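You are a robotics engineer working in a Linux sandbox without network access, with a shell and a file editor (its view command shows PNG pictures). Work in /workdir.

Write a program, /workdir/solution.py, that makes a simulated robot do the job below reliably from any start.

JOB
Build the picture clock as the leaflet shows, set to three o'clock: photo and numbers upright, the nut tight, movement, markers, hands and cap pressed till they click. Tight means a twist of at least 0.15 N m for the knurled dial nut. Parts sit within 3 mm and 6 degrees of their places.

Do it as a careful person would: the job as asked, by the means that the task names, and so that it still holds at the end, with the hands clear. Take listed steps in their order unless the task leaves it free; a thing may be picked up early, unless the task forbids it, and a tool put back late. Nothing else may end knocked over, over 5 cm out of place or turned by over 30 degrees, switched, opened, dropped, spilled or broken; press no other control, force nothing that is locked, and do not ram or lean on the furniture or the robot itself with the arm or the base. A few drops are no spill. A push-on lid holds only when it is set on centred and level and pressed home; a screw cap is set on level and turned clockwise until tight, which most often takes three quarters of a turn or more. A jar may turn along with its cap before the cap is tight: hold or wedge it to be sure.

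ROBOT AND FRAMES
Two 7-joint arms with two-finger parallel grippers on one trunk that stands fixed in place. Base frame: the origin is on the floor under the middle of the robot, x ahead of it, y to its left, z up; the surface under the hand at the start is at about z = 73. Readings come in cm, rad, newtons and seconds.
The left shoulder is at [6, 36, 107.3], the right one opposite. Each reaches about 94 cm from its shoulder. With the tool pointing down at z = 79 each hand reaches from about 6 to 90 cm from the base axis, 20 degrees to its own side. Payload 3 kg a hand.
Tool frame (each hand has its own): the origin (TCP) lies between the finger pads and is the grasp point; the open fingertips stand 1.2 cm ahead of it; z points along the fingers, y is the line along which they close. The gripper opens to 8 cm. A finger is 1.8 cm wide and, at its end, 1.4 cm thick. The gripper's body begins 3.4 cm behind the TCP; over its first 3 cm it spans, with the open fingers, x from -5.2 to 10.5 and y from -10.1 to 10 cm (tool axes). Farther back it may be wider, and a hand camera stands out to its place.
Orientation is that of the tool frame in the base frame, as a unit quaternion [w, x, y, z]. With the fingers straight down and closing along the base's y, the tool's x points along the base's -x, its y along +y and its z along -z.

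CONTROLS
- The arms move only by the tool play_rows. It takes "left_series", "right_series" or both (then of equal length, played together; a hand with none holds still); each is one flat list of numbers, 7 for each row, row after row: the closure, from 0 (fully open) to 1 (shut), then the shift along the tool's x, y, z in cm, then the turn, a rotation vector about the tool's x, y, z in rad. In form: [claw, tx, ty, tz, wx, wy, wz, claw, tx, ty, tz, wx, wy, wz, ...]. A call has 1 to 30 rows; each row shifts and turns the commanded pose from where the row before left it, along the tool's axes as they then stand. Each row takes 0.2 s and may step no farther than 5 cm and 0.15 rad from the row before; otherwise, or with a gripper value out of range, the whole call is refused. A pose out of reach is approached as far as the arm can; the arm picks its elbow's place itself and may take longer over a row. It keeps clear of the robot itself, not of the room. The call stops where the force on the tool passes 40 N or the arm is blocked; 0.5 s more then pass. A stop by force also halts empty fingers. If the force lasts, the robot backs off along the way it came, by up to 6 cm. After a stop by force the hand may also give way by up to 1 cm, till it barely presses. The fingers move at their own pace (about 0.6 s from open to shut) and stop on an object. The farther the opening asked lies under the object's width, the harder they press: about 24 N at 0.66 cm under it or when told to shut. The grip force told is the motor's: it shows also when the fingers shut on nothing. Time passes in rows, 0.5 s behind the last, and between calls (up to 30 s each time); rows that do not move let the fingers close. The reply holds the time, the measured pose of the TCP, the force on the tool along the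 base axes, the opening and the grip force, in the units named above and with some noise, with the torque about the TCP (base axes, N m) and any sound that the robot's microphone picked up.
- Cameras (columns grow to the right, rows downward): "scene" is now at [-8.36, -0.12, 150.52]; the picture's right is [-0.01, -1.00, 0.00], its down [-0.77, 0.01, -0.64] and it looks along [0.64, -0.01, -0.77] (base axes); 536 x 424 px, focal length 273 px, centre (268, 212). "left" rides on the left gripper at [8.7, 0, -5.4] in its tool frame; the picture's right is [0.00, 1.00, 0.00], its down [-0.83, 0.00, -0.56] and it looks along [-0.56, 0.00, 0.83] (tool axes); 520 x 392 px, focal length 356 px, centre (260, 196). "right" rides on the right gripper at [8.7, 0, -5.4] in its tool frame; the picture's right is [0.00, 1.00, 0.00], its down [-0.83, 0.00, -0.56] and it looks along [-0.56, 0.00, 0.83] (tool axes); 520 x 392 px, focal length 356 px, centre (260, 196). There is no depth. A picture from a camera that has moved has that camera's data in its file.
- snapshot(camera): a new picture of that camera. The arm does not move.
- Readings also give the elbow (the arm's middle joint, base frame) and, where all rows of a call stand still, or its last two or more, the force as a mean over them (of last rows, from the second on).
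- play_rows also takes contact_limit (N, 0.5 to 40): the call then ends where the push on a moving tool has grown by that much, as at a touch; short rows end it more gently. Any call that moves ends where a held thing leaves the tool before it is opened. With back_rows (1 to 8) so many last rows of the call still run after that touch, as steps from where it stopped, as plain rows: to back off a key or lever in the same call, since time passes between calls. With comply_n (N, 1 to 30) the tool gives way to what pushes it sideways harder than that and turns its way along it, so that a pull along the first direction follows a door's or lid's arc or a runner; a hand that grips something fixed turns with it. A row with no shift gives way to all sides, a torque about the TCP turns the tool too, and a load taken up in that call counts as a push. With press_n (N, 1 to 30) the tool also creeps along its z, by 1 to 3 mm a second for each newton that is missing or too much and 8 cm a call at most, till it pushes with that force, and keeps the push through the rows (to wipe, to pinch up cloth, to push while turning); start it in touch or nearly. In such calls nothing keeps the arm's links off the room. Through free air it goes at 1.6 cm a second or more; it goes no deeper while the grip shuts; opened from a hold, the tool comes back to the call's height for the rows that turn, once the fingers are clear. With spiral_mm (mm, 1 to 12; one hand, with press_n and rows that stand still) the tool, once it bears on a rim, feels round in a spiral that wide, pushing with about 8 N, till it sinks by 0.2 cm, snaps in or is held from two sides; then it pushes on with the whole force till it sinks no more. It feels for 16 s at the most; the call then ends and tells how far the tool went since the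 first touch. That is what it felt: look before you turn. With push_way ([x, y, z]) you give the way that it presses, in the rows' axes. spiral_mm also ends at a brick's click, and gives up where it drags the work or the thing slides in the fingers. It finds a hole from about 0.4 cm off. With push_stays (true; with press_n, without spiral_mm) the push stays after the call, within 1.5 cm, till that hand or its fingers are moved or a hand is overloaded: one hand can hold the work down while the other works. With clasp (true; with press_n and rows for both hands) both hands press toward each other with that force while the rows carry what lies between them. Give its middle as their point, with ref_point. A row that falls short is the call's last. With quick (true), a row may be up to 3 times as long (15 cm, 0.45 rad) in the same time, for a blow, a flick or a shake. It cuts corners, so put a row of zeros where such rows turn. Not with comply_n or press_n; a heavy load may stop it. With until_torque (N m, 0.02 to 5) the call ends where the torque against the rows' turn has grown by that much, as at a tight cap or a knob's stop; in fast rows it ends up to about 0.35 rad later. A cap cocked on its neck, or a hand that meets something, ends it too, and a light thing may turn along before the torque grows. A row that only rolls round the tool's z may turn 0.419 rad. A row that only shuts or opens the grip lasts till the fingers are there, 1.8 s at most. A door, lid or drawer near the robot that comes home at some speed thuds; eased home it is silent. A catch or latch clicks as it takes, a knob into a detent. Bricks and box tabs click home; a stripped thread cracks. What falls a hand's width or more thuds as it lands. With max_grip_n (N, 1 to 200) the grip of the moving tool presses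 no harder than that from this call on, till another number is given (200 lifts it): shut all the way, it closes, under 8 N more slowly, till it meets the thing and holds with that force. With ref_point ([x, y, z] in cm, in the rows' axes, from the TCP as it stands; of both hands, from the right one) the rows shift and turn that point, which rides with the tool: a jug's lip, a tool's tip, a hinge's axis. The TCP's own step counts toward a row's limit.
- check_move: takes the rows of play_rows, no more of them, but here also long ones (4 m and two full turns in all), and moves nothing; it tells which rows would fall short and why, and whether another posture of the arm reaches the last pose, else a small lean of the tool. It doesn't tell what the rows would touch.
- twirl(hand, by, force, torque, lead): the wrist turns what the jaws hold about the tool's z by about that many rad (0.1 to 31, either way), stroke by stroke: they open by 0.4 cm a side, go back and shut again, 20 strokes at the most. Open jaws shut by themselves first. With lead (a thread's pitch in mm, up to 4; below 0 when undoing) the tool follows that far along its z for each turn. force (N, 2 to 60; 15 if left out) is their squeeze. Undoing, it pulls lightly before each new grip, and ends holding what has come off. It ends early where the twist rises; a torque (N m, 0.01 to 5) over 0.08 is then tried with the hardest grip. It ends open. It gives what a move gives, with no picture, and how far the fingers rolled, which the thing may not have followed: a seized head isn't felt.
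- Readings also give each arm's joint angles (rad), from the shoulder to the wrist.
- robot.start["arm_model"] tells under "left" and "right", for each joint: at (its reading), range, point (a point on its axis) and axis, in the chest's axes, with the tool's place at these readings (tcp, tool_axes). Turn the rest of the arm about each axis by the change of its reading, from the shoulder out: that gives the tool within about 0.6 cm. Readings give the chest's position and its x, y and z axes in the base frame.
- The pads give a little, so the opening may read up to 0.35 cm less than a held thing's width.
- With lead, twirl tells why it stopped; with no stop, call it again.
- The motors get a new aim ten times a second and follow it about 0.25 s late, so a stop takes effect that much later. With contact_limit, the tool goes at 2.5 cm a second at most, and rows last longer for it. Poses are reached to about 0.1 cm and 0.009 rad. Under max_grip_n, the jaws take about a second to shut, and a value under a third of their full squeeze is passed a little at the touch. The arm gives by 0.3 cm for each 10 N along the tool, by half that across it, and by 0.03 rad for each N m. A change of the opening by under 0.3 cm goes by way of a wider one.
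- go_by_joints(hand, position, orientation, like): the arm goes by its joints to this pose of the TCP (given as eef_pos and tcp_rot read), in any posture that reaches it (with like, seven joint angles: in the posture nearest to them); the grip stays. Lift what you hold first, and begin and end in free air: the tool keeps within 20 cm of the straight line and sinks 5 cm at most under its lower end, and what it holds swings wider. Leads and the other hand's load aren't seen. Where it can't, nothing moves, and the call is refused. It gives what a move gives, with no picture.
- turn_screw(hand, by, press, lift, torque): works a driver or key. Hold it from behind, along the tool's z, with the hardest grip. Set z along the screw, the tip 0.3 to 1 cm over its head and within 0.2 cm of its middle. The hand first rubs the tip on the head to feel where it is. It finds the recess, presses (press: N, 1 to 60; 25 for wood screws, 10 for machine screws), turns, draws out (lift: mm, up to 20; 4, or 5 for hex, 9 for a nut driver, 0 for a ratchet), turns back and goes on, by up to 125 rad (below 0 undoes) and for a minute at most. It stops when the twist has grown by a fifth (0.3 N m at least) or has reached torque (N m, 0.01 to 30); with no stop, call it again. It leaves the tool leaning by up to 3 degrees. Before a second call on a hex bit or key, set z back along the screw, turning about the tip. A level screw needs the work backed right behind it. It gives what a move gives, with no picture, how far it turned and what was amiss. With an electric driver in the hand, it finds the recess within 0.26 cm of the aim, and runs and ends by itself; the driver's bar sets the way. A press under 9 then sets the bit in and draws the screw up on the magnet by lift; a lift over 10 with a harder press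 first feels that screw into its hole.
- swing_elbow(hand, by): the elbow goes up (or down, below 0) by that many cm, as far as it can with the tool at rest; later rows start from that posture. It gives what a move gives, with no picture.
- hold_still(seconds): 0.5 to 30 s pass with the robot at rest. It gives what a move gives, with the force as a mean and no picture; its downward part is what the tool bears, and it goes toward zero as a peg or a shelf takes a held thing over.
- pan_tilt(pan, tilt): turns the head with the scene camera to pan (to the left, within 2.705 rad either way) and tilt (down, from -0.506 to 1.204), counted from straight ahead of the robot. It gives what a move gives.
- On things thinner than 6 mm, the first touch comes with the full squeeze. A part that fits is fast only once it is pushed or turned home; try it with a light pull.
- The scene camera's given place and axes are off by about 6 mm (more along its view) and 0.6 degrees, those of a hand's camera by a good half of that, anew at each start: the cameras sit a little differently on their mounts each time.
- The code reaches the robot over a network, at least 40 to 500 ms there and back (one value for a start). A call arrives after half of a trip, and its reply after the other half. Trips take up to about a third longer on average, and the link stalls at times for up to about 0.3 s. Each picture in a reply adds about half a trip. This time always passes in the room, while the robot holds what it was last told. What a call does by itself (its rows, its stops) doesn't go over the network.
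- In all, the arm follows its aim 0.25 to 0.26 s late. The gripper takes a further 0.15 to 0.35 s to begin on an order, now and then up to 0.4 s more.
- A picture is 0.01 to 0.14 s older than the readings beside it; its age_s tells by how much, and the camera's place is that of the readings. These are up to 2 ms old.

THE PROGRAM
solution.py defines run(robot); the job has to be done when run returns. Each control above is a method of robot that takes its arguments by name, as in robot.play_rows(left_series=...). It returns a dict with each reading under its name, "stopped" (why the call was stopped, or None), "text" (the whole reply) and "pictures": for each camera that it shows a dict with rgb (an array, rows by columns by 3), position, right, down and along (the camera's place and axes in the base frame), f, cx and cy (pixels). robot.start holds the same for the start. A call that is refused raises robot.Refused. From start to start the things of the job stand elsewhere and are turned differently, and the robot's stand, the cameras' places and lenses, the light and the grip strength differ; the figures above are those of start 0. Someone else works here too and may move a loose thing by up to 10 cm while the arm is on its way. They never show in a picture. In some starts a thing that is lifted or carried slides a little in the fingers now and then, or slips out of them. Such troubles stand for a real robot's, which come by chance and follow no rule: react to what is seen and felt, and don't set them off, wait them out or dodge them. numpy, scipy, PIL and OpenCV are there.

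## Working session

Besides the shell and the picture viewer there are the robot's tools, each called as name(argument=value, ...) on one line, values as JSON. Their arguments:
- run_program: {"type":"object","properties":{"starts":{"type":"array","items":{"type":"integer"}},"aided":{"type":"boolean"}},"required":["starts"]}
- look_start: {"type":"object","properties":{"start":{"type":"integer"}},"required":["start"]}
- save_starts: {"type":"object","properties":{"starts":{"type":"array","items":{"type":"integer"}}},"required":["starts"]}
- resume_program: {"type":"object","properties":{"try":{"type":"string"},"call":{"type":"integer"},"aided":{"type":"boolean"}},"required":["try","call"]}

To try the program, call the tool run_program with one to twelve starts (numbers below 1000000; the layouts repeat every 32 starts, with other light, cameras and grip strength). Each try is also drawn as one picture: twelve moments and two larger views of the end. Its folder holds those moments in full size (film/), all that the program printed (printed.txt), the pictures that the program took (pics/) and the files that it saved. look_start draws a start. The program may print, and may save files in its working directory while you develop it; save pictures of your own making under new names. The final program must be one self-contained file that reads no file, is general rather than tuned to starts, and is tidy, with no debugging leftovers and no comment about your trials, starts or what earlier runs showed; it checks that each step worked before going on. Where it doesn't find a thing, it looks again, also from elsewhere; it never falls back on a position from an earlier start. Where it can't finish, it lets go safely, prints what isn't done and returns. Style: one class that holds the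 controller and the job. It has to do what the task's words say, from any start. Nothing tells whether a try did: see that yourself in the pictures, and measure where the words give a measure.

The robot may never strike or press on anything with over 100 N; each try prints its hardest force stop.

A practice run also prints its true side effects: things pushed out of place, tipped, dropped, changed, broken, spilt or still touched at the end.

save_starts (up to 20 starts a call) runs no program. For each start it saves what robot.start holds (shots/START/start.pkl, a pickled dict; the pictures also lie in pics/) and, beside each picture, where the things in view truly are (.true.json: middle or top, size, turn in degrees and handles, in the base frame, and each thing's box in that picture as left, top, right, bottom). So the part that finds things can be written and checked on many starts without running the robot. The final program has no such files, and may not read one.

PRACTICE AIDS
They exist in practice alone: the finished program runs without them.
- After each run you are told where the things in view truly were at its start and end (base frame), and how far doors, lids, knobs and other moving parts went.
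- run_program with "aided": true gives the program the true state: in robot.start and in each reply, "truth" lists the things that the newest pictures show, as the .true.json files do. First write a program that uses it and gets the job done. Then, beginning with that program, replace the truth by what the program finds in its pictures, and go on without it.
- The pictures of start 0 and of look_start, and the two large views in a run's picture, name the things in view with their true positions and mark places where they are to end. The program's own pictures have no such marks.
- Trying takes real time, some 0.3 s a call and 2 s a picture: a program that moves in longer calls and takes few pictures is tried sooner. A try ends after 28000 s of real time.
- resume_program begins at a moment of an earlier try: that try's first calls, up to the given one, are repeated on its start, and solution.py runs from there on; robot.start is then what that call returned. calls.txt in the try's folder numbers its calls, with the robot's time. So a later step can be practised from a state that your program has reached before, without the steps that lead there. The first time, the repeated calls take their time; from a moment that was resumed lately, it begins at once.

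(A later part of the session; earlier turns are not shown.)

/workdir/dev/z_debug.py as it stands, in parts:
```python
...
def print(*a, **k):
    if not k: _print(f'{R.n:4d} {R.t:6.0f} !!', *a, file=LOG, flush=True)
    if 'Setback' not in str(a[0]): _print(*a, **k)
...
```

View /workdir/runs/042_start313/film.png

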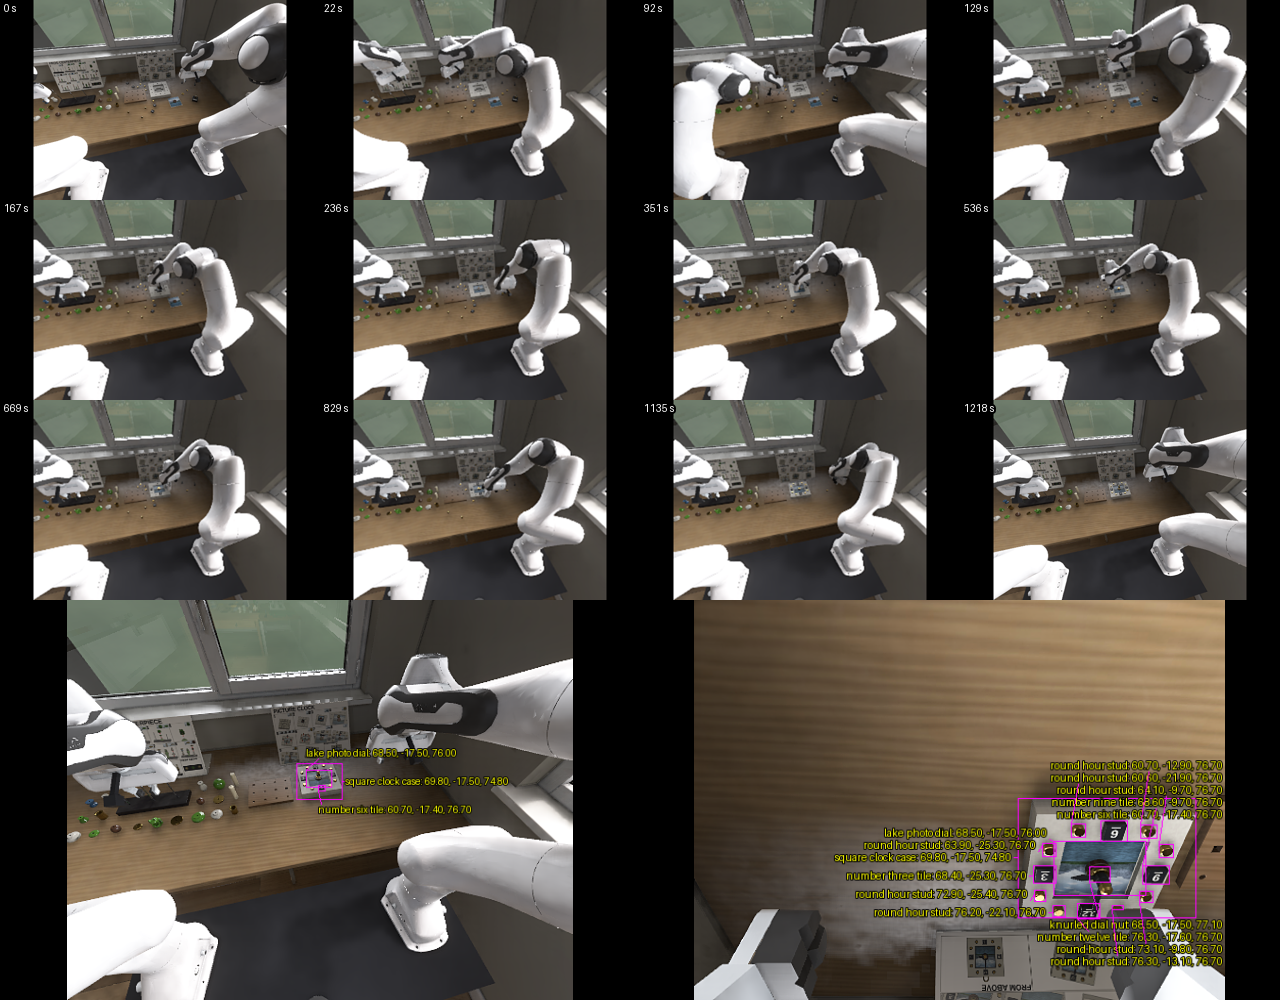

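```bash
cd /workdir; cat dev/e_job.py | sed -n 1,430p
```

```text
# ---------------------------------------------------------------- the robot at work

SURVEY = [(x, y, yaw, pitch) for x, yaw, pitch, ys in (
    (66, -1.5, 0, (-29,)), (48, -1.5, 0, (-29,)), (58, -0.7, -0.05, (-28, -18, -8, 2)),
    (58, 0.7, -0.05, (-2, -12, -22, -32)), (36, 0, -0.2, (-32, -21, -10, 1))) for y in ys]
NUT_TORQUE = 0.2
CANDLE_SHIFT, DRAG = 3.6, 8.0
GIVE = 0.03  # cm that the arm gives for each newton


class ClockBuilder:
    """Moves the arms, keeps track of the parts and works through the leaflet's steps.

    A step that goes wrong raises RuntimeError; the hand is then freed and the step is tried afresh.
    """

    def __init__(self, robot):
        self.robot, self.reading = robot, robot.start
        self.closure = dict.fromkeys(SIDES, 0.0)
        self.hand = "right"
        self.cameras = {hand: Bag(fault=np.eye(4), wood=None) for hand in SIDES}
        self.case = self.rack = self.leaflet = self.walls = self.obstacles = self.held = None
        self.steps, self.fitted, self.loose = [], [], []
        self.leads, self.blind_spots, self.failures, self.candle_homes = [], [], [], []
        self.offsets = cycle([(0, 0, 0, 0), (-2, 5, 0, 0), (3, 2, 0, 0)])
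        self.mapped = False
        self.clicks = 0

    # -------- arms

    def tool(self, hand=None):
        hand = hand or self.hand
        turn = Rotation.from_quat(np.roll(self.reading[f"{hand}_tcp_rot"], -1)).as_rotvec()
        return rigid(self.reading[f"{hand}_eef_pos"], turn)

    def width(self):
        return self.reading[f"{self.hand}_width"]

    def note(self, reply):
        """Keeps a reply's readings and counts the clicks heard. True if nothing stopped the call."""
        self.reading = reply
        words = re.findall("[a-z]+", reply["text"])
        self.clicks += words.count("snap") - words.count("pop")
        return not reply["stopped"]

    def series(self, hand, poses):
        """The argument of play_rows that leads through the poses."""
        steps = [inverse(first) @ second for first, second in zip(poses, poses[1:])]
        rows = [(self.closure[hand], *step[:3, 3], *turn_between(np.eye(4), step)) for step in steps]
        return {f"{hand}_series": [float(value) for row in rows for value in row]}

    def play(self, poses, **options):
        """Plays the hand through the poses. True if it got to the last one."""
        for first in range(0, len(poses) - 1, 30):
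            done = self.note(self.robot.play_rows(**self.series(self.hand, poses[first:first + 31]), **options))
            if self.held and self.width() < 0.3:
                self.leads += [self.tool()[:3, 3], poses[first][:3, 3]]
                self.held = None
                raise RuntimeError("the part slipped out of the fingers")
            if not done:
                return False
        return True

    def move(self, goals, step=4.0, tolerance=1.0):
        """Moves through free air, coming to rest at each goal."""
        poses = [self.tool()]
        for goal in goals:
            if goal is goals[-1] or np.abs(goal - poses[-1]).max() > 0.01:
                poses += path(self.hand, poses[-1], goal, step) + [goal]
        if not self.play(poses):
            raise RuntimeError(f"the arm was stopped: {self.reading['stopped']}")
        if np.linalg.norm(self.tool()[:3, 3] - goals[-1][:3, 3]) > tolerance:
            raise RuntimeError("the arm fell short")

    def settle(self, goal):
        """Makes up for the arm's friction with a few small corrections."""
        for _ in range(3):
            if np.abs(goal - self.tool())[:3, 3].max() > 0.04 or angle_between(self.tool(), goal) > 0.005:
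                self.move([goal], 1.5)

    def creep(self, goal, limit, step=0.25):
        """Goes slowly toward the goal. False if a touch of limit newtons came first."""
        return self.play(sweep(self.hand, self.tool(), [goal, goal], step), contact_limit=limit)

    def grip(self, width):
        self.closure[self.hand] = 1 - width / 8
        self.play([self.tool()] * 2)

    def rise(self, by):
        self.move([raised(self.tool(), by)], 1.5, np.inf)

    def slack(self):
        """How far the held part can slide along the fingers before it leaves them."""
        return 1.2 - carry(self.held.pose, SHAPES[self.held.part.kind].corners)[:, 2].min()

    def unwind(self):
        """Rolls the hand back if it has turned so far that its pose no longer tells which way round it came."""
        twist = SIDES[self.hand] * (self.reading[f"{self.hand}_joint angles"][6] + np.pi / 4)
        if abs(twist - posture(self.hand, self.tool()[None]).twist[0]) > np.pi:
            self.play([self.tool() @ yawed((0, 0, 0), share * twist) for share in np.linspace(0, 0.4, 10)])

    def travel(self, goal, opening=None, tolerance=1.0):
        """Takes the hand and its load to the goal, over all that stands between."""
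        self.unwind()
        load = finger_points(max(self.width(), opening or 0))
        if self.held:
            points = carry(self.held.pose, SHAPES[self.held.part.kind].points)
            load = np.vstack([load, points, points + self.slack() * UP])
        waypoints = route(self.hand, self.tool(), goal, load, self.room())
        if opening:
            self.closure[self.hand] = 1 - opening / 8
        self.move(waypoints, 3.0 if self.held else 4.0, tolerance)

    def swing(self, goal):
        """Goes by the joints to a pose high over the table, which leaves the arm untwisted with its elbow up."""
        for _ in range(3):
            if self.tool()[2, 3] < 96:
                self.travel(READY[self.hand], tolerance=np.inf)
        if self.tool()[2, 3] < TABLE + 16:
            raise RuntimeError("the arm can't rise")
        outward = np.arctan2(36 - SIDES[self.hand] * goal[1, 3], goal[0, 3] - 6)
        orientation = np.roll(Rotation.from_matrix(goal[:3, :3]).as_quat(), 1)
        reply = self.robot.go_by_joints(hand=self.hand, position=goal[:3, 3].tolist(), orientation=orientation.tolist(),
                                        like=[float(outward), 0, 0, 2.3, 0, 1, 0])
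        if not self.note(reply):
            raise RuntimeError(f"the arm was stopped: {self.reading['stopped']}")

    def untwist(self):
        """Gives the arm a good posture again if it is twisted or stretched."""
        joints = self.reading[f"{self.hand}_joint angles"]
        if joints[1] < 0 or abs(joints[2]) > 0.5 or joints[3] < 1.0:
            self.swing(READY[self.hand])

    def use(self, hand):
        """Makes this the working hand; the other one goes out of its way."""
        for self.hand in SIDES:
            if self.hand != hand and gap(self.tool(), PARKED[self.hand]) > 2:
                self.swing(PARKED[self.hand])
        self.hand = hand
        if hand:
            self.untwist()

    def within_reach(self, hand, goals):
        self.use(hand)
        poses = sweep(hand, self.tool(), goals, 100, 1.0)
        return "every row is in reach" in self.robot.check_move(**self.series(hand, poses))["text"]

    # -------- what stands where

    def boards(self):
        """What parts can lie on."""
        photo = [(SHAPES["photo"], self.case @ step.seat) for step in self.fitted if step.kind == "photo"]
        return [(SHAPES["case"], self.case), (SHAPES["rack"], self.rack)] + photo

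    def screens(self):
        """What parts can hide behind."""
        candles = [solid_of(part) for part in self.loose if part.kind == "candle"]
        return self.boards() + [(SHAPES["leaflet"], self.leaflet)] + candles

    def built(self):
        return [(SHAPES[step.kind], self.case @ step.seat) for step in self.fitted]

    def solids(self, *without):
        return (self.boards()[:2] + self.built() + [(SHAPES["hanger"], self.case)]
                + [solid_of(part) for part in self.loose if not any(part is other for other in without)])

    def heights(self, *without):
        return np.maximum(self.obstacles, relief(self.solids(*without)))

    def room(self):
        return widened(self.heights())

    def sockets(self):
        return np.vstack([carry(pose, np.c_[holes, np.zeros(len(holes))])[:, :2] for pose, holes in (
            (self.case, [*TILE_HOLES.values(), *STUD_HOLES]), (self.rack, RACK_ROUND_HOLES + RACK_SQUARE_HOLES))])

    def kinds_left(self):
        return list(dict.fromkeys(step.kind for step in self.steps[len(self.fitted):]))

    def forget(self, part):
        """Takes the part off the list. The map can't do without a candle, and has to be made anew."""
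        self.loose = [other for other in self.loose if other is not part]
        self.mapped &= part.kind != "candle"

    # -------- looking

    def picture(self, hand):
        return dict(self.robot.snapshot(camera=hand)["pictures"][hand], tool=self.tool(hand))

    def look(self):
        return make_view(self.picture(self.hand), self.hand, self.width(), self.cameras[self.hand])

    def look_at(self, point, earlier=(), distance=27, pitches=(-0.4, -0.15, 0.15, 0.45)):
        """A view of the point from the best place within reach, away from the earlier views' places."""
        tools = np.array([viewing_pose(point, yaw, pitch, distance) for yaw in turns(12) for pitch in pitches])
        eyes = (tools @ MOUNT)[:, :3, 3]
        cost = (np.tile([0, 0.2, 0.6, 1.2], 12) + 10 * (tools[:, 0, 3] > 78)
                + [5 * hidden(point[None], eye, self.screens())[0] for eye in eyes]
                + sum(3 * np.exp(-((eyes - view.eye) ** 2).sum(1) / 100) for view in earlier))
        room, options = self.room(), []
        for hand in SIDES:
            turn = np.abs(posture(hand, tools).yaw - posture(hand, self.tool(hand)[None]).yaw)
            total = cost + effort(hand, tools, 8, room) + 0.15 * turn + 0.5 * (hand != self.hand)
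            options += [(total[k], hand, k) for k in np.flatnonzero(np.isfinite(total))]
        for _, hand, k in sorted(options)[:5]:
            if self.within_reach(hand, [tools[k]]):
                self.travel(tools[k], 8)
                return [self.look()]
        return []

    def scan(self):
        """Both hands take pictures of the table from well above it."""
        pictures = {hand: [] for hand in SIDES}
        self.closure = dict.fromkeys(SIDES, 0.0)
        for x, y, yaw, pitch in np.add(SURVEY, next(self.offsets)):
            goals = {"left": camera_at((x, y + 42, 105), yaw, pitch),
                     "right": camera_at((x, y, 105), yaw or min(0, y / 64), pitch)}
            ways = {hand: sweep(hand, self.tool(hand), [goal], 4.5) for hand, goal in goals.items()}
            rows, series = max(map(len, ways.values())) + 1, {}
            for hand, poses in ways.items():
                series.update(self.series(hand, poses + poses[-1:] * (rows - len(poses))))
            if not self.note(self.robot.play_rows(**series)):
                raise RuntimeError(f"the arms were stopped: {self.reading['stopped']}")
            for hand in SIDES:
                pictures[hand].append(self.picture(hand))
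        for hand in SIDES:
            self.cameras[hand].wood = wood_hue(pictures[hand])
        return [make_view(picture, hand, 8, self.cameras[hand]) for hand in SIDES for picture in pictures[hand]]

    def fit_boards(self, views, case, rack, reaches):
        return calibrate(views, [(SHAPES["case face"], case), (SHAPES["rack"], rack)], self.cameras, reaches)

    def find_boards(self, views):
        case = find_board(views, [*TILE_HOLES.values(), *STUD_HOLES], CASE_TOP, QUARTER)
        rack = find_board(views, RACK_ROUND_HOLES + RACK_SQUARE_HOLES, RACK_TOP, np.pi)
        case, rack = self.fit_boards(views, case, rack, (0.8, 0.6, 0.4, 0.25, 0.15, 0.1))
        if agreement(views, SHAPES["case face"], case) < 0.3:
            raise RuntimeError("the case was not found")
        self.case = upright_case(views, case)
        self.rack = max(rack, rack @ yawed((0, 0, 0), np.pi), key=lambda pose: agreement(views, SHAPES["rack"], pose))
        self.steps = leaflet_steps(self.case)

    def close_views(self, hand, point):
        """Views from all round the point, from as near as the hand works."""
        tools = np.array([tool_pose(point, yaw) for yaw in turns(16)])
        yaws = posture(hand, tools).yaw
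        usable = [k for k in np.argsort(yaws) if effort(hand, tools[k], 8, self.room())[0] < 2]
        views = []
        for k in dict.fromkeys([usable[len(usable) * third // 3] for third in range(3) if usable] + usable[-1:]):
            if self.within_reach(hand, [tools[k]]):
                self.travel(tools[k], 8)
                views.append(self.look())
        return views

    def survey(self):
        """Maps the table: the case, the rack, what is in the way, and the loose parts."""
        if self.obstacles is not None:
            self.use(None)
        self.hand, self.mapped = "right", False
        for part in self.loose:
            part.inspected = False
        views = self.scan()
        if not self.fitted:
            self.find_boards(views)
        elif not self.case_at(seek_case(views, self.case, self.built())):
            raise RuntimeError("the case was not found")
        self.leaflet = find_leaflet(views, self.boards())
        self.walls = find_walls(views, self.boards(), self.leaflet)
        candles = list(find_candles(views, self.boards(), self.walls))
        self.candle_homes = self.candle_homes or [candle.pose[:2, 3] for candle in candles]
        self.loose = [part for part in self.loose if part.kind != "candle"] + candles
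        wanted = relief(self.boards()[:1]) == 0 if self.obstacles is None else np.ones(CELLS, bool)
        riddles = self.take_stock(views, wanted)
        self.obstacles = find_obstacles(views, self.boards(), self.loose, self.walls)
        unclear = sorted(riddles + [part for part in self.loose if doubtful(part)], key=lambda part: -part.merit)
        self.blind_spots = apart(map(hub_of, unclear), 6) + blind_spots(views, self.screens(), self.walls)
        if not self.fitted:
            views += self.close_views("left", self.rack[:3, 3] + (RACK_TOP + 4.5) * UP)
            views += self.close_views("right", self.case[:3, 3] + (CASE_TOP + 3.5) * UP)
            self.case, self.rack = self.fit_boards(views, self.case, self.rack, (0.25, 0.15, 0.1, 0.07))
        self.mapped = True

    def take_stock(self, views, wanted, leaners=()):
        """Brings the list of loose parts up to date for the wanted cells. Returns the fits too poor for it."""
        screens, wanted = self.screens(), wanted & (distance_to(self.walls > 0) > 0.6)
        for part in self.loose:
            if part.kind != "candle" and wanted[map_cells(hub_of(part))]:
                shown = best_views(views, hub_of(part), screens, 4)
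                if shown and (doubtful(part) or merit(shown, part.kind, part.pose, screens) < 0.3):
                    self.forget(part)
        on_top = self.built()[2:] if len(self.fitted) > 1 else self.built()
        known = on_top + [(SHAPES["hanger"], self.case)] + [solid_of(part) for part in self.loose]
        parts, riddles = find_parts(views, self.kinds_left(), leaners, relief(self.boards()), screens, self.sockets(),
                                    wanted, known)
        self.loose += parts
        return riddles

    def search(self, place, kind):
        """Looks from two sides for parts around the place, and hardest for those of this kind."""
        point, views = np.r_[place[:2], TABLE + 0.8 + relief(self.boards())[map_cells(place)]], []
        for _ in range(2):
            views += self.look_at(point, views)
        if views:
            self.take_stock(views, away_from(place) < 16, [kind])

    def case_at(self, pose):
        if pose is not None:
            self.case = pose
        return pose is not None

    def check_case(self, view):
        """Follows the case, which slides easily. If it has gone far, the table has to be mapped anew."""
        blockers = self.built() + ([(SHAPES[self.held.part.kind], view.tool @ self.held.pose)] if self.held else [])
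        near = [(shifted(self.case, (x, y, 0)), 0.25) for x, y in [(0, 0), *ring(0.5, count=4)]]
        far = [(self.case @ yawed((x, y, 0), turn), 0.5) for x, y in ring(1.0, count=4) for turn in (-0.12, 0, 0.12)]
        if not any(self.case_at(follow_case([view], guesses, blockers, enough))
                   for guesses, enough in ((near, 0.6), (near + far, 0.4))):
            self.mapped = False
            raise RuntimeError("the case is not where it was")

    def check_hold(self, view):
        """Measures how the part sits in the fingers, where it may have slid, swung or spun. True if that shows."""
        kind, start = self.held.part.kind, view.tool @ self.held.pose
        model, enough = SHAPES[kind], 0.58 if kind in BLADES else 0.35
        pinch = view.tool @ rigid(carry(self.held.pose, np.mean(HANDLING[kind].band) * UP))

        def fit(shifts, swings, spins, spread, doubt):
            starts = [pinch @ rigid((x, 0, z), (0, swing, 0)) @ inverse(pinch) @ start @ yawed((0, 0, 0), spin)
                      for (x, z), swing, spin in product(shifts, swings, spins)]
            reaches = (0.3, 0.15, 0.1, 0.05) if len(spins) > 1 else (0.15, 0.1, 0.05)
            poses = [refine([view], model, pose, spread, reaches, frame=pinch) for pose in starts]
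            return best_pair((agreement([view], model, pose) - doubt, pose) for pose in poses)

        around, free = ((0, 0), (0, 0.35), (-0.35, 0), (0.35, 0)), (0.15, 0.08, 0.25, 0.08, 0.15, 0.15)
        fits = [fit(((0, 0), (-0.2, 0), (0.2, 0)), [0], [0], (0.1, 0.03, 0.03, 0.005, 0.01, 0.04), 0),
                fit(around, [0], [0], (0.15, 0.08, 0.2, 0.06, 0.06, 0.12), 0.08),
                fit(around, (-0.3, 0.3), [0], free, 0.15)]
        spins = np.linspace(-0.7, 0.7, 15) if kind in SPINNING else [0]
        if kind in SPINNING:
            fits.append(fit([(0, 0)], [0], spins, (0.1, 0.03, 0.03, 0.005, 0.01, 0.1), 0.03))
        if max(score for score, _ in fits) < enough + 0.15:
            fits.append(fit(around[:2], (-0.6, -0.3, 0, 0.3, 0.6), spins, free, 0.1 if kind in BLADES else 0.2))
            fits.append(fit(around, (-1.5, -1.2, -0.9, -0.6, 0.6, 0.9, 1.2, 1.5), [0], free, 0.2))
            fits.append(fit([(0, z) for z in np.arange(0.3, self.slack() + 0.4, 0.4)], [0], [0], free, 0.15))
        log('  fits', *[f'{s:.2f} {dp(self.held.pose, inverse(view.tool) @ p)}' for s, p in fits[:2]], *[f'{s:.2f}' for s, p in fits[2:]])  #DBG
        score, pose = best_pair(fits)
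        self.held.sure = score > enough
        if self.held.sure:
            self.held.pose = inverse(view.tool) @ pose
        return self.held.sure

    # -------- choosing a part and a way to move it

    def candidates(self, step):
        """The loose parts that may be the step's part; the likeliest first."""
        def doubt(part):
            unready = (part.number != step.number) + 0.5 * (not upright(part))
            return unready + doubtful(part) - 0.2 * part.layings - part.merit

        parts = [part for part in self.loose if part.kind == step.kind and part.number in (step.number, None)]
        return sorted(parts, key=doubt)

    def in_the_way(self, step):
        """The loose parts that lie on the case where the step's part is to go."""
        taken = distance_to(relief([(SHAPES[step.kind], self.case @ step.seat)]) > 0) < 1.0
        return [part for part in self.loose if part.kind in self.kinds_left() and relief([solid_of(part)])[taken].any()]

    def moves(self, part, step):
        """Ways to bring the part to its seat, or else nearer to that by putting it down afresh; the best first."""
        heights, seat = self.heights(part), self.case @ step.seat
        room, spots = widened(heights), open_spots(heights)
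        seats = [seat @ yawed((0, 0, 0), turn) for turn in turns(24 if part.kind in ROUND else 1)]
        seated = Bag(kind=step.kind, pose=seat)
        afresh = min((cost for hand in SIDES for _, cost in pickups(seated, hand, room, manners(seated)[0])), default=9)
        for manner in manners(part):
            ready = part.kind == step.kind and part.number == step.number and upright(part) and not manner.rough
            release, moves = (manner.opening if manner.rough else HANDLING[part.kind].width) + 0.8, []
            for hand in SIDES:
                holds = pickups(part, hand, room, manner, self.failures)
                direct = [(hold, end, cost) for hold, cost in holds for end in seats
                          if ready and (part.kind not in BLADES or hold[:3, 0] @ BLADES[part.kind] > 0.45)]
                anew = [(hold, end, cost + more + afresh + 1.2 + 2 * part.layings * ready)
                         for hold, cost in holds[:8 if lean(part.pose) < 0.7 or manner.rough else None]
                         for end, more in layings(part, hold, spots, heading(seat), manner.rough)]
                for options, final in ((direct, True), (anew, False)):
                    moves += [Bag(final=final, **vars(move), **vars(manner))
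                              for move in cheapest_moves(hand, options, release, room)]
            yield from sorted(moves, key=lambda move: move.cost)[:24:3]

    def shifts(self, part, manner, ends):
        """Moves that take the part to one of the ends, given as (pose, cost); the best first."""
        room, moves = widened(self.heights(part)), []
        for hand in SIDES:
            holds = pickups(part, hand, room, manner, self.failures)
            options = [(hold, end, cost + more) for hold, cost in holds for end, more in ends]
            moves += [Bag(final=False, **vars(move), **vars(manner))
                      for move in cheapest_moves(hand, options, manner.opening, room, manner.lenient)]
        return sorted(moves, key=lambda move: move.cost)

    def drags(self, part):
        """Moves that draw the part along the table with one finger, to where a hand can pinch it."""
        heights, ends = self.heights(part), []
        for x, y in ring(DRAG, count=12):
            way = [shifted(part.pose, (share * x, share * y, 0)) for share in (0.25, 0.5, 0.75, 1)]
            if not heights[relief([(SHAPES[part.kind], pose) for pose in way]) > 0].any():
                ends.append((way[-1], access(Bag(kind=part.kind, pose=way[-1]), heights, [])))
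        return self.shifts(part, manner_of(8, drags=True), ends)

    def candle_shifts(self, candle, part):
        """Moves that set a candle a little off its place, so that a hand can get at the part beside it."""
        home = min(self.candle_homes, key=lambda place: np.linalg.norm(place - candle.pose[:2, 3]))
        untouched = np.linalg.norm(home - candle.pose[:2, 3]) < 1
        heights, others, ends = self.heights(candle), self.heights(candle, part), []
        for place in ring(CANDLE_SHIFT, *home, count=12):
            end = shifted(candle.pose, np.r_[place - candle.pose[:2, 3], 0])
            if distance_to(heights > 0)[map_cells(place)] > 1.8:
                cost = access(part, np.maximum(others, relief([(SHAPES["candle"], end)])), self.failures)
                ends.append((end, min(cost, 30 if untouched else np.inf) - 0.2 * gap(end, part.pose)))
        return self.shifts(candle, manners(candle)[0], ends)

    def clearings(self, part, step):
        """For a part that no hand can get at: (neighbour, move) that would make room for one."""
        near = [other for other in self.loose if other is not part and gap(other.pose, part.pose) < 11]
        candles = [other for other in near if other.kind == "candle"]
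        for other in near:
            if other.kind != "candle" and access(part, self.heights(part, other), self.failures) < np.inf:
                yield from ((other, move) for move in self.moves(other, step))
        if candles and access(part, self.heights(part, *candles), self.failures) < np.inf:
```

```bash
cd /workdir; cat dev/e_job.py | sed -n 431,820p
```

```text
            yield from sorted(((candle, move) for candle in candles for move in self.candle_shifts(candle, part)),
                              key=lambda option: option[1].cost)

    def options(self, step):
        """(part, move) that would bring the step on, if only by making room; the best first."""
        blocking, parts = self.in_the_way(step), self.candidates(step)
        for part in blocking[:1] + parts:
            yield from ((part, move) for move in self.moves(part, step))
        for part in blocking + [part for part in parts if not doubtful(part)]:
            yield from self.clearings(part, step)
            yield from ((part, move) for move in self.drags(part))

    def choose(self, step):
        """The best option that the arm can carry out. Looks again, nearby and then all over, while there is none."""
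        tried = None
        while True:
            while self.leads:
                known = list(self.loose)
                self.search(self.leads.pop(0), step.kind)
                if any(part.kind == step.kind and not any(part is old for old in known) for part in self.loose):
                    self.leads = []
            stock = [(id(part), part.kind, part.number) for part in self.loose]
            for part, move in self.options(step) if stock != tried else ():
                grasp, end = part.pose @ move.hold, move.end @ move.hold
                if self.within_reach(move.hand, [raised(grasp, 7), grasp, raised(grasp, 7), raised(end, 6), end]):
                    return part, move
            tried = stock
            alike = [part for part in self.loose if part.kind == LOOK_ALIKES.get(step.kind) and not part.inspected]
            if alike:
                self.make_sure(max(alike, key=lambda part: part.merit))
            elif self.blind_spots:
                self.leads, self.blind_spots = self.blind_spots, []
            elif step.surveys < 2:
                step.surveys, tried = step.surveys + 1, None
                self.survey()
            else:
                raise LookupError("its part is not to be found within reach")

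    # -------- handling a part

    def recognise(self, part, views):
        """Puts the part's kind, way of lying and number right. It counts as inspected if only the number is new."""
        blockers = self.solids(part)
        spot = spot_at(hub_of(part), KINDS[part.kind].paint, part.width, relief(self.boards()), self.sockets())
        other = None
        if part.kind not in LARGE or part.merit < 0.6:
            other = identify(views, self.kinds_left(), spot, blockers, [part.kind] * doubtful(part))
        same = not other or lies_alike(part, other)
        if not same:
            margin = 0.01 + 0.05 * part.inspected + 0.1 * np.linalg.norm(hub_of(other) - hub_of(part))
            same = other.merit < merit(views, part.kind, part.pose, blockers) + margin
        if not same:
            part.kind, part.pose, part.merit, part.number = other.kind, other.pose, other.merit, None
        read_face(views, part, blockers)
        part.inspected = same

    def make_sure(self, part):
        """Looks at the part from two sides and at a slant, which tells it from its look-alikes."""
        views = []
        for _ in range(2):
            views += self.look_at(hub_of(part), views, 18, (0.15, 0.05, 0.3, 0.45))
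        if views:
            self.recognise(part, views)
        part.inspected = True

    def inspect(self, part, move):
        """Comes down over the part and looks at it twice. True if it is what it seemed and lies as it did."""
        before, number, views, blockers = part.pose, part.number, [], self.solids(part)
        self.travel(short_of(part, part.pose @ move.hold, 7), move.opening)
        for height in (7, 2.6):
            reached = not views or self.creep(short_of(part, part.pose @ move.hold, height), 5, 0.5)
            views.append(self.look())
            part.pose = track(views, part, blockers)
            part.merit = merit(views[-1:], part.kind, part.pose, blockers)
            if part.merit < 0.28 or not reached:
                self.forget(part)
                self.leads.append(hub_of(part))
                raise RuntimeError("the part is not where it was")
            if angle_between(before, part.pose) > 0.3:
                return False
        self.recognise(part, views)
        return part.inspected and part.number == number and angle_between(before, part.pose) < 0.3

    def pick(self, part, move):
        """Pinches the part and lifts it. False if it turns out to be fast in the case."""
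        goal, how = part.pose @ move.hold, HANDLING[part.kind]
        self.settle(short_of(part, goal, 2.6))
        untouched = self.creep(short_of(part, goal, 0.2), 4, 0.3)
        if self.tool()[2, 3] - goal[2, 3] < (0.8 if untouched else 0.25):
            self.settle(goal)
            self.grip(0)
        self.forget(part)
        if not (0.5 < self.width() < move.opening - 0.15 if move.rough else -0.4 < self.width() - how.width < 0.25):
            self.leads.append(hub_of(part))
            if self.width() > 0.3:
                self.grip(move.opening)
            raise RuntimeError("the fingers did not get the part")
        pose = inverse(self.tool()) @ part.pose
        centred = shifted(pose, (0, -carry(pose, np.mean(how.band) * UP)[1], 0))
        self.held = Bag(part=part, pose=centred, sure=not move.rough, tries=0)
        pull, part.clicked = 25 if part.clicked else 2.5, False
        over_case, lifted = relief(self.boards()[:1])[map_cells(hub_of(part))] > 0, raised(self.tool(), 1.0)
        if over_case and part.kind != "photo" and not any(self.creep(lifted, pull, 0.1) for _ in range(2)):
            self.release()
            return False
        self.rise(2.5)
        return True

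    def drag(self, part, move):
        """Sets one finger on the part and draws it along the table."""
        goal, way = part.pose @ move.hold, (move.end - part.pose)[:3, 3]
        self.settle(raised(goal, 1.0))
        self.forget(part)
        self.leads.append(hub_of(part) + way / 2)
        if not self.creep(raised(goal, -0.4), 2, 0.15):
            tool = self.tool()
            self.play([tool] * 4 + path(self.hand, tool, shifted(tool, way), 0.4), **downward(tool, 4))
        self.rise(4)

    def holding_at(self, pose):
        """The tool pose that puts the held part at this pose."""
        return pose @ inverse(self.held.pose)

    def release(self):
        width, self.held = self.width(), None
        self.grip(width + 0.9)

    def lay(self, end):
        """Puts the held part down on the table in that pose."""
        part = self.held.part
        over = 1.8 + self.slack() + (0 if self.held.sure else SHAPES[part.kind].extent)
        self.travel(self.holding_at(raised(end, over)))
        sure = self.held.sure and self.check_hold(self.look())
        goal = self.holding_at(end)
        if effort(self.hand, raised(goal, 0.3), self.width(), self.room())[0] == np.inf:
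            goal = shifted(self.tool(), (0, 0, goal[2, 3] - self.tool()[2, 3]))
        if sure:
            self.settle(raised(goal, 1.0))
        if not self.creep(raised(goal, -0.4), 2, 0.15):
            self.move([raised(self.tool(), max(0, GIVE * (self.reading[f"{self.hand}_contact_force"][2] - 1)))])
        part.pose, part.layings = self.tool() @ self.held.pose, part.layings + 1
        self.release()
        self.rise(5)
        tilt = QUARTER * round(lean(part.pose) / QUARTER) * (part.kind == "nut")
        if sure and abs(lean(part.pose) - tilt) < 0.25:
            yaw = np.arctan2(part.pose[1, 2], part.pose[0, 2]) if tilt else heading(part.pose)
            part.pose = resting(part.kind, tilt, 0, yaw, hub_of(part), TABLE)
            self.loose.append(part)
        else:
            self.leads.append(hub_of(part))
        self.mapped &= part.layings % 4 != 0

    def press(self, kind):
        """Pushes down, feeling round for the hole. The nut sinks too little to be felt, and is rubbed round once."""
        tool = self.tool()
        push = downward(tool, HANDLING[kind].force)
        if kind == "nut":
            self.play([tool] * 3 + [shifted(tool, (x, y, 0)) for x, y in ring(0.2, count=16)] + [tool], **push)
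        else:
            self.play([tool] * 4, spiral_mm=2.5, **push)

    def above_seat(self, step):
        return (self.tool() @ self.held.pose)[2, 3] - (self.case @ step.seat)[2, 3]

    def push_home(self, step):
        """Lowers the held part into its seat, ledge by ledge. True once it has clicked or, with no catch, is down."""
        def home():
            return self.clicks > clicks or self.above_seat(step) < {"nut": 0.75, "photo": 0.3}.get(step.kind, -np.inf)

        def shove():
            if not home() and self.above_seat(step) < 0.35:
                self.creep(raised(self.tool(), -0.3 - 2.5 * GIVE * force), force, 0.08)

        clicks, force = self.clicks, HANDLING[step.kind].force
        for _ in range(4):
            self.creep(raised(self.tool(), -self.above_seat(step) - 0.4), 3)
            shove()
            before = self.above_seat(step)
            if not home():
                self.press(step.kind)
            shove()
            if home() or not 0.3 < self.above_seat(step) < before - 0.25:
                break
        return home()

    def line_up(self, seat, height):
        """Looks at the held part and the case, and brings the part that high over its seat. Returns the tool's goal."""
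        view = self.look()
        if not self.check_hold(view):
            raise RuntimeError("the part has turned over in the fingers")
        self.check_case(view)
        goal = self.holding_at(self.case @ seat)
        if effort(self.hand, raised(goal, 0.3), self.width() + 0.8, self.room(), True)[0] == np.inf:
            raise RuntimeError("the hand can't reach the seat with the part as it is held")
        self.settle(raised(goal, height))
        return goal

    def insert(self, step, end):
        """Takes the held part to its seat and presses it home."""
        entry, seat = HANDLING[step.kind].entry, inverse(self.case) @ end
        self.travel(self.holding_at(raised(end, entry + 4)))
        self.line_up(seat, entry + 0.7)
        for _ in range(3):
            goal = self.line_up(seat, entry + 0.7)
            if self.push_home(step):
                if step.kind == "nut" and self.above_seat(step) < 0.27:
                    self.held.pose = self.held.pose @ rigid(2 * KINDS["nut"].hub, (np.pi, 0, 0))
                    raise RuntimeError("the nut slides past its thread: it is upside down")
                return self.release()
            self.rise(goal[2, 3] + entry + 0.9 - self.tool()[2, 3])
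        raise RuntimeError("the part would not go into its seat")

    def straddle_nut(self, step):
        """Looks where the case is now and sets the open fingers round the nut. Returns the tool's pose there."""
        self.rise(TABLE + 8.5 - self.tool()[2, 3])
        self.check_case(self.look())
        axis, yaws, room = (self.case @ step.seat)[:3, 3] + 1.45 * UP, turns(24), self.room()
        costs = effort(self.hand, [tool_pose(axis + 0.7 * UP, yaw) for yaw in yaws], 3.8, room)
        tool = tool_pose(axis, yaws[np.argmin(sum(np.roll(np.minimum(costs, 50), k) for k in range(-5, 6)))])
        self.travel(raised(tool, 2), 3.8)
        self.settle(raised(tool, 2))
        if not self.creep(tool, 5, 0.4):
            raise RuntimeError("the fingers did not get round the nut")
        self.settle(tool)
        return tool

    def tighten(self, step):
        """Turns the nut down its thread till it stands up to the twist that counts as tight."""
        for _ in range(4):
            self.straddle_nut(step)
            self.note(self.robot.twirl(hand=self.hand, by=20, force=25, torque=NUT_TORQUE + 0.05, lead=0.2))
            self.grip(3.8)
            tool = self.straddle_nut(step)
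            self.grip(0)
            if abs(self.width() - HANDLING["nut"].width) > 0.5:
                self.grip(3.8)
                self.unfit(step)
                raise RuntimeError("the nut is not on its thread")
            self.play([tool @ yawed((0, 0, 0), turn) for turn in np.arange(0, 0.6, 0.04)], until_torque=NUT_TORQUE)
            tight = "torque" in (self.reading["stopped"] or "")
            self.grip(3.8)
            if tight:
                return
        raise RuntimeError("the nut would not tighten")

    def unfit(self, step):
        """Notes that the step's part is not in its seat after all, and has to be looked for there."""
        self.fitted.remove(step)
        self.leads.append((self.case @ step.seat)[:3, 3])

    def seated_pose(self, step, views):
        """The pose in which the views show the step's part in its seat; None if it is not there, or is raised."""
        seat, model = self.case @ step.seat, SHAPES[step.kind]
        blockers = self.boards()[:1] + [thing for other, thing in zip(self.fitted, self.built()) if other is not step]
        spread = (0.03, 0.03, 0.3, 0.01, 0.01, 0.2 * (step.kind not in ROUND))
        fits = [refine(views, model, seat @ yawed((0, 0, 0), spin), spread, (0.25, 0.15, 0.1, 0.05), blockers, seat)
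                for spin in (turns(72) if step.kind in BLADES else [0])]
        score, pose = best_pair((agreement(views, model, fit, blockers), fit) for fit in fits)
        log('  verify', step.name, dp(seat, pose), round(score, 2), true_near(carry(seat, model.middle)))  #DBG
        return pose if score > (0.5 if step.kind in BLADES else 0.25) and abs(pose[2, 3] - seat[2, 3]) < 0.3 else None

    def sits_right(self, step, pose):
        most = 0.06 if step.kind in BLADES else 0.1
        return pose is not None and abs(turn_between(self.case @ step.seat, pose)[2]) < most

    def verify(self, step):
        """Looks whether the part has stayed in its seat, if need be from two more sides."""
        self.rise(6)
        views = [self.look()]
        self.check_case(views[0])
        if self.sits_right(step, self.seated_pose(step, views)):
            return
        for _ in range(2):
            views += self.look_at((self.case @ step.seat)[:3, 3], views, 20)
        pose = self.seated_pose(step, views[1:])
        if self.sits_right(step, pose):
            return
        self.unfit(step)
        if pose is not None and step.kind in BLADES:
            seat, self.leads = self.case @ step.seat, []
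            askew = seat @ yawed((0, 0, 0), turn_between(seat, pose)[2])
            self.loose.append(new_part(step.kind, askew, 1.0, 0.9, clicked=True))
        raise RuntimeError("the part does not sit right")

    # -------- the job

    def bring(self, step):
        """One go at the step's part: it ends seated, or better placed or better known for the next go."""
        part, move = self.choose(step)
        self.failures.append(part.pose @ move.hold)
        wanted = self.inspect(part, move)
        if wanted and move.drags:
            return self.drag(part, move)
        if wanted and not self.pick(part, move):
            if part.kind == step.kind and gap(part.pose, self.case @ step.seat) < 0.5:
                return self.fitted.append(step)
            raise RuntimeError("the part is fast in the case")
        self.failures.pop()
        if not wanted:
            self.rise(4)
        elif move.final:
            self.insert(step, move.end)
            self.fitted.append(step)
        else:
            self.lay(move.end)

    def attempt(self, step):
        """Carries the step on from where it stands."""
        if not self.mapped:
            self.survey()
        if step in self.fitted:
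            self.look_at((self.case @ step.seat)[:3, 3], distance=20)
        else:
            self.bring(step)
        if step in self.fitted:
            if step.kind == "nut":
                self.tighten(step)
            self.verify(step)
            step.done = True

    def free_hand(self):
        """Lifts the hand clear and puts down what it holds."""
        self.rise(max(1.0, TABLE + 11 - self.tool()[2, 3]))
        if self.held:
            self.untwist()
            part, hold, heights = self.held.part, inverse(self.held.pose), self.heights()
            part.pose, spots = self.tool() @ self.held.pose, open_spots(heights, self.held.tries + 3)[-3:]
            self.held.tries += 1
            ends = layings(part, hold, spots, heading(part.pose), not self.held.sure)
            options = [(hold, end, cost) for end, cost in ends]
            moves = cheapest_moves(self.hand, options, self.width() + 0.8, widened(heights))
            self.lay(moves[0].end if moves else shifted(part.pose, np.r_[spots[0][0], TABLE + 2] - hub_of(part)))

    def persist(self, action, done, setbacks):
        """Repeats the action till done() holds, freeing the hand after each of at most so many setbacks."""
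        trouble = False
        for _ in range(3 * setbacks):
            try:
                if trouble or self.held:
                    self.free_hand()
                    trouble = False
                action()
            except (RuntimeError, self.robot.Refused) as error:
                trouble, setbacks = True, setbacks - 1
                print("Setback:", error)
            if done():
                return
            if setbacks < 0:
                break
        raise LookupError("it failed too often")

    def review(self):
        """Looks over the finished clock from three sides and tells whether all that shows is still in its seat."""
        views, middle = [], self.case[:3, 3] + 4 * UP
        self.persist(lambda: views.extend(self.look_at(middle, views, 24)), lambda: len(views) > 2, 3)
        self.case_at(follow_case(views, [(self.case, 0.25)], self.built(), 0.33))
        amiss = [step.name for step in self.steps[3:] if not self.sits_right(step, self.seated_pose(step, views))]
        if amiss:
            print(f"Not seen in its seat at the end: {', '.join(amiss)}.")
        else:
            print("The clock is built and set to three o'clock.")

    def build(self):
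        try:
            self.persist(self.survey, lambda: self.mapped, 2)
            for step in self.steps:
                self.persist(lambda: self.attempt(step), lambda: step.done, 12)
            self.review()
        except LookupError as error:
            rest = "the last look" if self.steps else "the whole clock"
            left = [step.name for step in self.steps if not step.done] or [rest]
            print(f"Gave up on {left[0]}: {error}. Not done: {', '.join(left)}.")
        if self.obstacles is not None:
            self.withdraw()

    def withdraw(self):
        """Leaves both hands empty and clear of the clock."""
        try:
            self.persist(lambda: self.use(None), lambda: self.hand is None, 3)
        except LookupError:
            print("The hands could not be parked.")
            if self.held:
                self.held = None
                self.creep(raised(self.tool(), TABLE + 1.4 - self.tool()[2, 3]), 3)
                self.release()
                self.play(sweep(self.hand, self.tool(), [raised(self.tool(), 8)]))


def run(robot):
    ClockBuilder(robot).build()
```

```bash
cd /workdir; ls runs/042_start313/pics | tail -12; python - <<'E'
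import glob
from PIL import Image
fs=sorted(glob.glob('/workdir/runs/042_start313/pics/*.png'))[-3:]
ims=[Image.open(f).convert('RGB') for f in fs]
W=Image.new('RGB',(520*3,392))
for i,m in enumerate(ims): W.paste(m,(520*i,0))
W.save('/workdir/v/a.png'); print(fs)
E
sed -n '/^ 6[2-5][0-9] /p' runs/042_start312/log.txt | cut -c1-260
```

```text
711_right.json
711_right.png
717_right.json
717_right.png
721_right.json
721_right.png
724_right.json
724_right.png
727_right.json
727_right.png
730_right.json
730_right.png
['/workdir/runs/042_start313/pics/724_right.png', '/workdir/runs/042_start313/pics/727_right.png', '/workdir/runs/042_start313/pics/730_right.png']
 624   1131   picked w True 1.48 bend [0.23] [1.813, 0.764, -0.824, 2.347, -0.068, 0.281, 1.731]
 624   1131   lay [42.80 0.00 73.05 h-60.5 l8.6]
 627   1140   fits 0.67 d[-0.02  0.   -0.01] r[ 0.   -0.06  0.19] 0.72 d[ 0.04 -0.09 -0.15] r[ 0.39 -3.23  3.08] 0.60
 627   1140   hold d[ 0.04 -0.09 -0.15] r[ 0.39 -3.23  3.08] agr 0.55->0.80 mid [42.81  0.05 77.01] [42.77 0.23 76.20 h-62.1 l12.3] 
 629   1144     play_rows {'contact_limit': 2} pos [42.48, 0.52, 74.67] F [0.4, 0.7, -0.3] w 1.47 stopped in row 9 (right hand): the force on the tool changed by as much as was asked; the commanded pose now l
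 632   1148 STEP stud 8 real 1372 cpu 59
 633   1148   choose stud[42.92 -0.17 73.00 h-60.3 l0.0] m0.67 right    final cost 0.2 open 2.8 [42.92 -0.17 75.28 y135 p-0] -> [61.39 2.81 78.08 y28 p-0]
 636   1156     play_rows {'contact_limit': 5} pos [42.81, 0.02, 77.8] F [0.5, -0.1, -0.2] w 2.76 
 637   1156   inspect True stud[42.87 -0.03 73.00 h-60.3 l0.0] m0.81 d[-0.06  0.14  0.  ] r[0. 0. 0.] 
 640   1161     play_rows {'contact_limit': 4} pos [42.8, -0.11, 75.49] F [0.2, 0.1, 0.4] w 2.76 
 644   1166     play_rows {} pos [42.88, -0.03, 75.29] F [0.1, 0.4, 2.0] w 1.43 stopped in row 1 (right hand): the force on the tool passed its limit at 40 N (the readings are from after the
 645   1167   picked w True 1.43 bend [0.36] [0.325, 0.522, 0.386, 2.292, -0.497, 0.408, -1.229]
 647   1172   fits 0.79 d[-0.1   0.02  0.02] r[-0.09  0.03 -0.37] 0.74 d[-0.09  0.04  0.01] r[-1.27 -0.08  0.84] 0.56
 647   1172   hold d[-0.1   0.02  0.02] r[-0.09  0.03 -0.37] agr 0.52->0.79 mid [61.48  3.02 81.5 ] [61.49 3.02 80.66 h-166.6 l0.3] 
 647   1172   case [65.57 -5.05 73.00 h-92.3 l0.0] d[-0.02  0.1   0.  ] r agr 0.92
 651   1176   fits 0.77 d[-0.03  0.   -0.  ] r[-0.07  0.    0.05] 0.70 d[-0.02  0.03 -0.02] r[-1.38 -0.24  0.27] 0.61
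 651   1176   hold d[-0.03  0.   -0.  ] r[-0.07  0.    0.05] agr 0.69->0.77 mid [61.37  2.95 78.08] [61.37 2.95 77.25 h-167.2 l0.2] 
 651   1176   case [65.58 -5.02 73.00 h-92.3 l0.0] d[0.01 0.03 0.  ] r[0. agr 0.88
 655   1181     play_rows {'contact_limit': 3} pos [61.26, 2.76, 78.78] F [0.2, 0.2, -0.8] w 1.41 stopped in row 5 (right hand): the force on the tool changed by as much as was asked; the commanded pose now l
 656   1184     play_rows {'spiral_mm': 2.5, 'press_n': 12} pos [61.31, 2.88, 78.08] F [-0.5, 0.5, 0.7] w 1.41 stopped in row 3 (right hand): it sank and bears again, or is held from two sides; the commanded pose is now t heard: snap
 656   1184   home True [-7.81 -4.46 2.78 h-74.8 l0.2] seat [-7.80 -4.50 2.80 h0.0 l0.0]
 659   1188   case [65.53 -5.06 73.00 h-92.0 l0.0] d[-0.05 -0.04  0.  ] r agr 0.92
 659   1188   verify stud 8 d[-0.01 -0.01  0.13] r[ 0.11 -0.05 -0.  ] 0.79 
 659   1188 STEP hour hand real 1415 cpu 61
```

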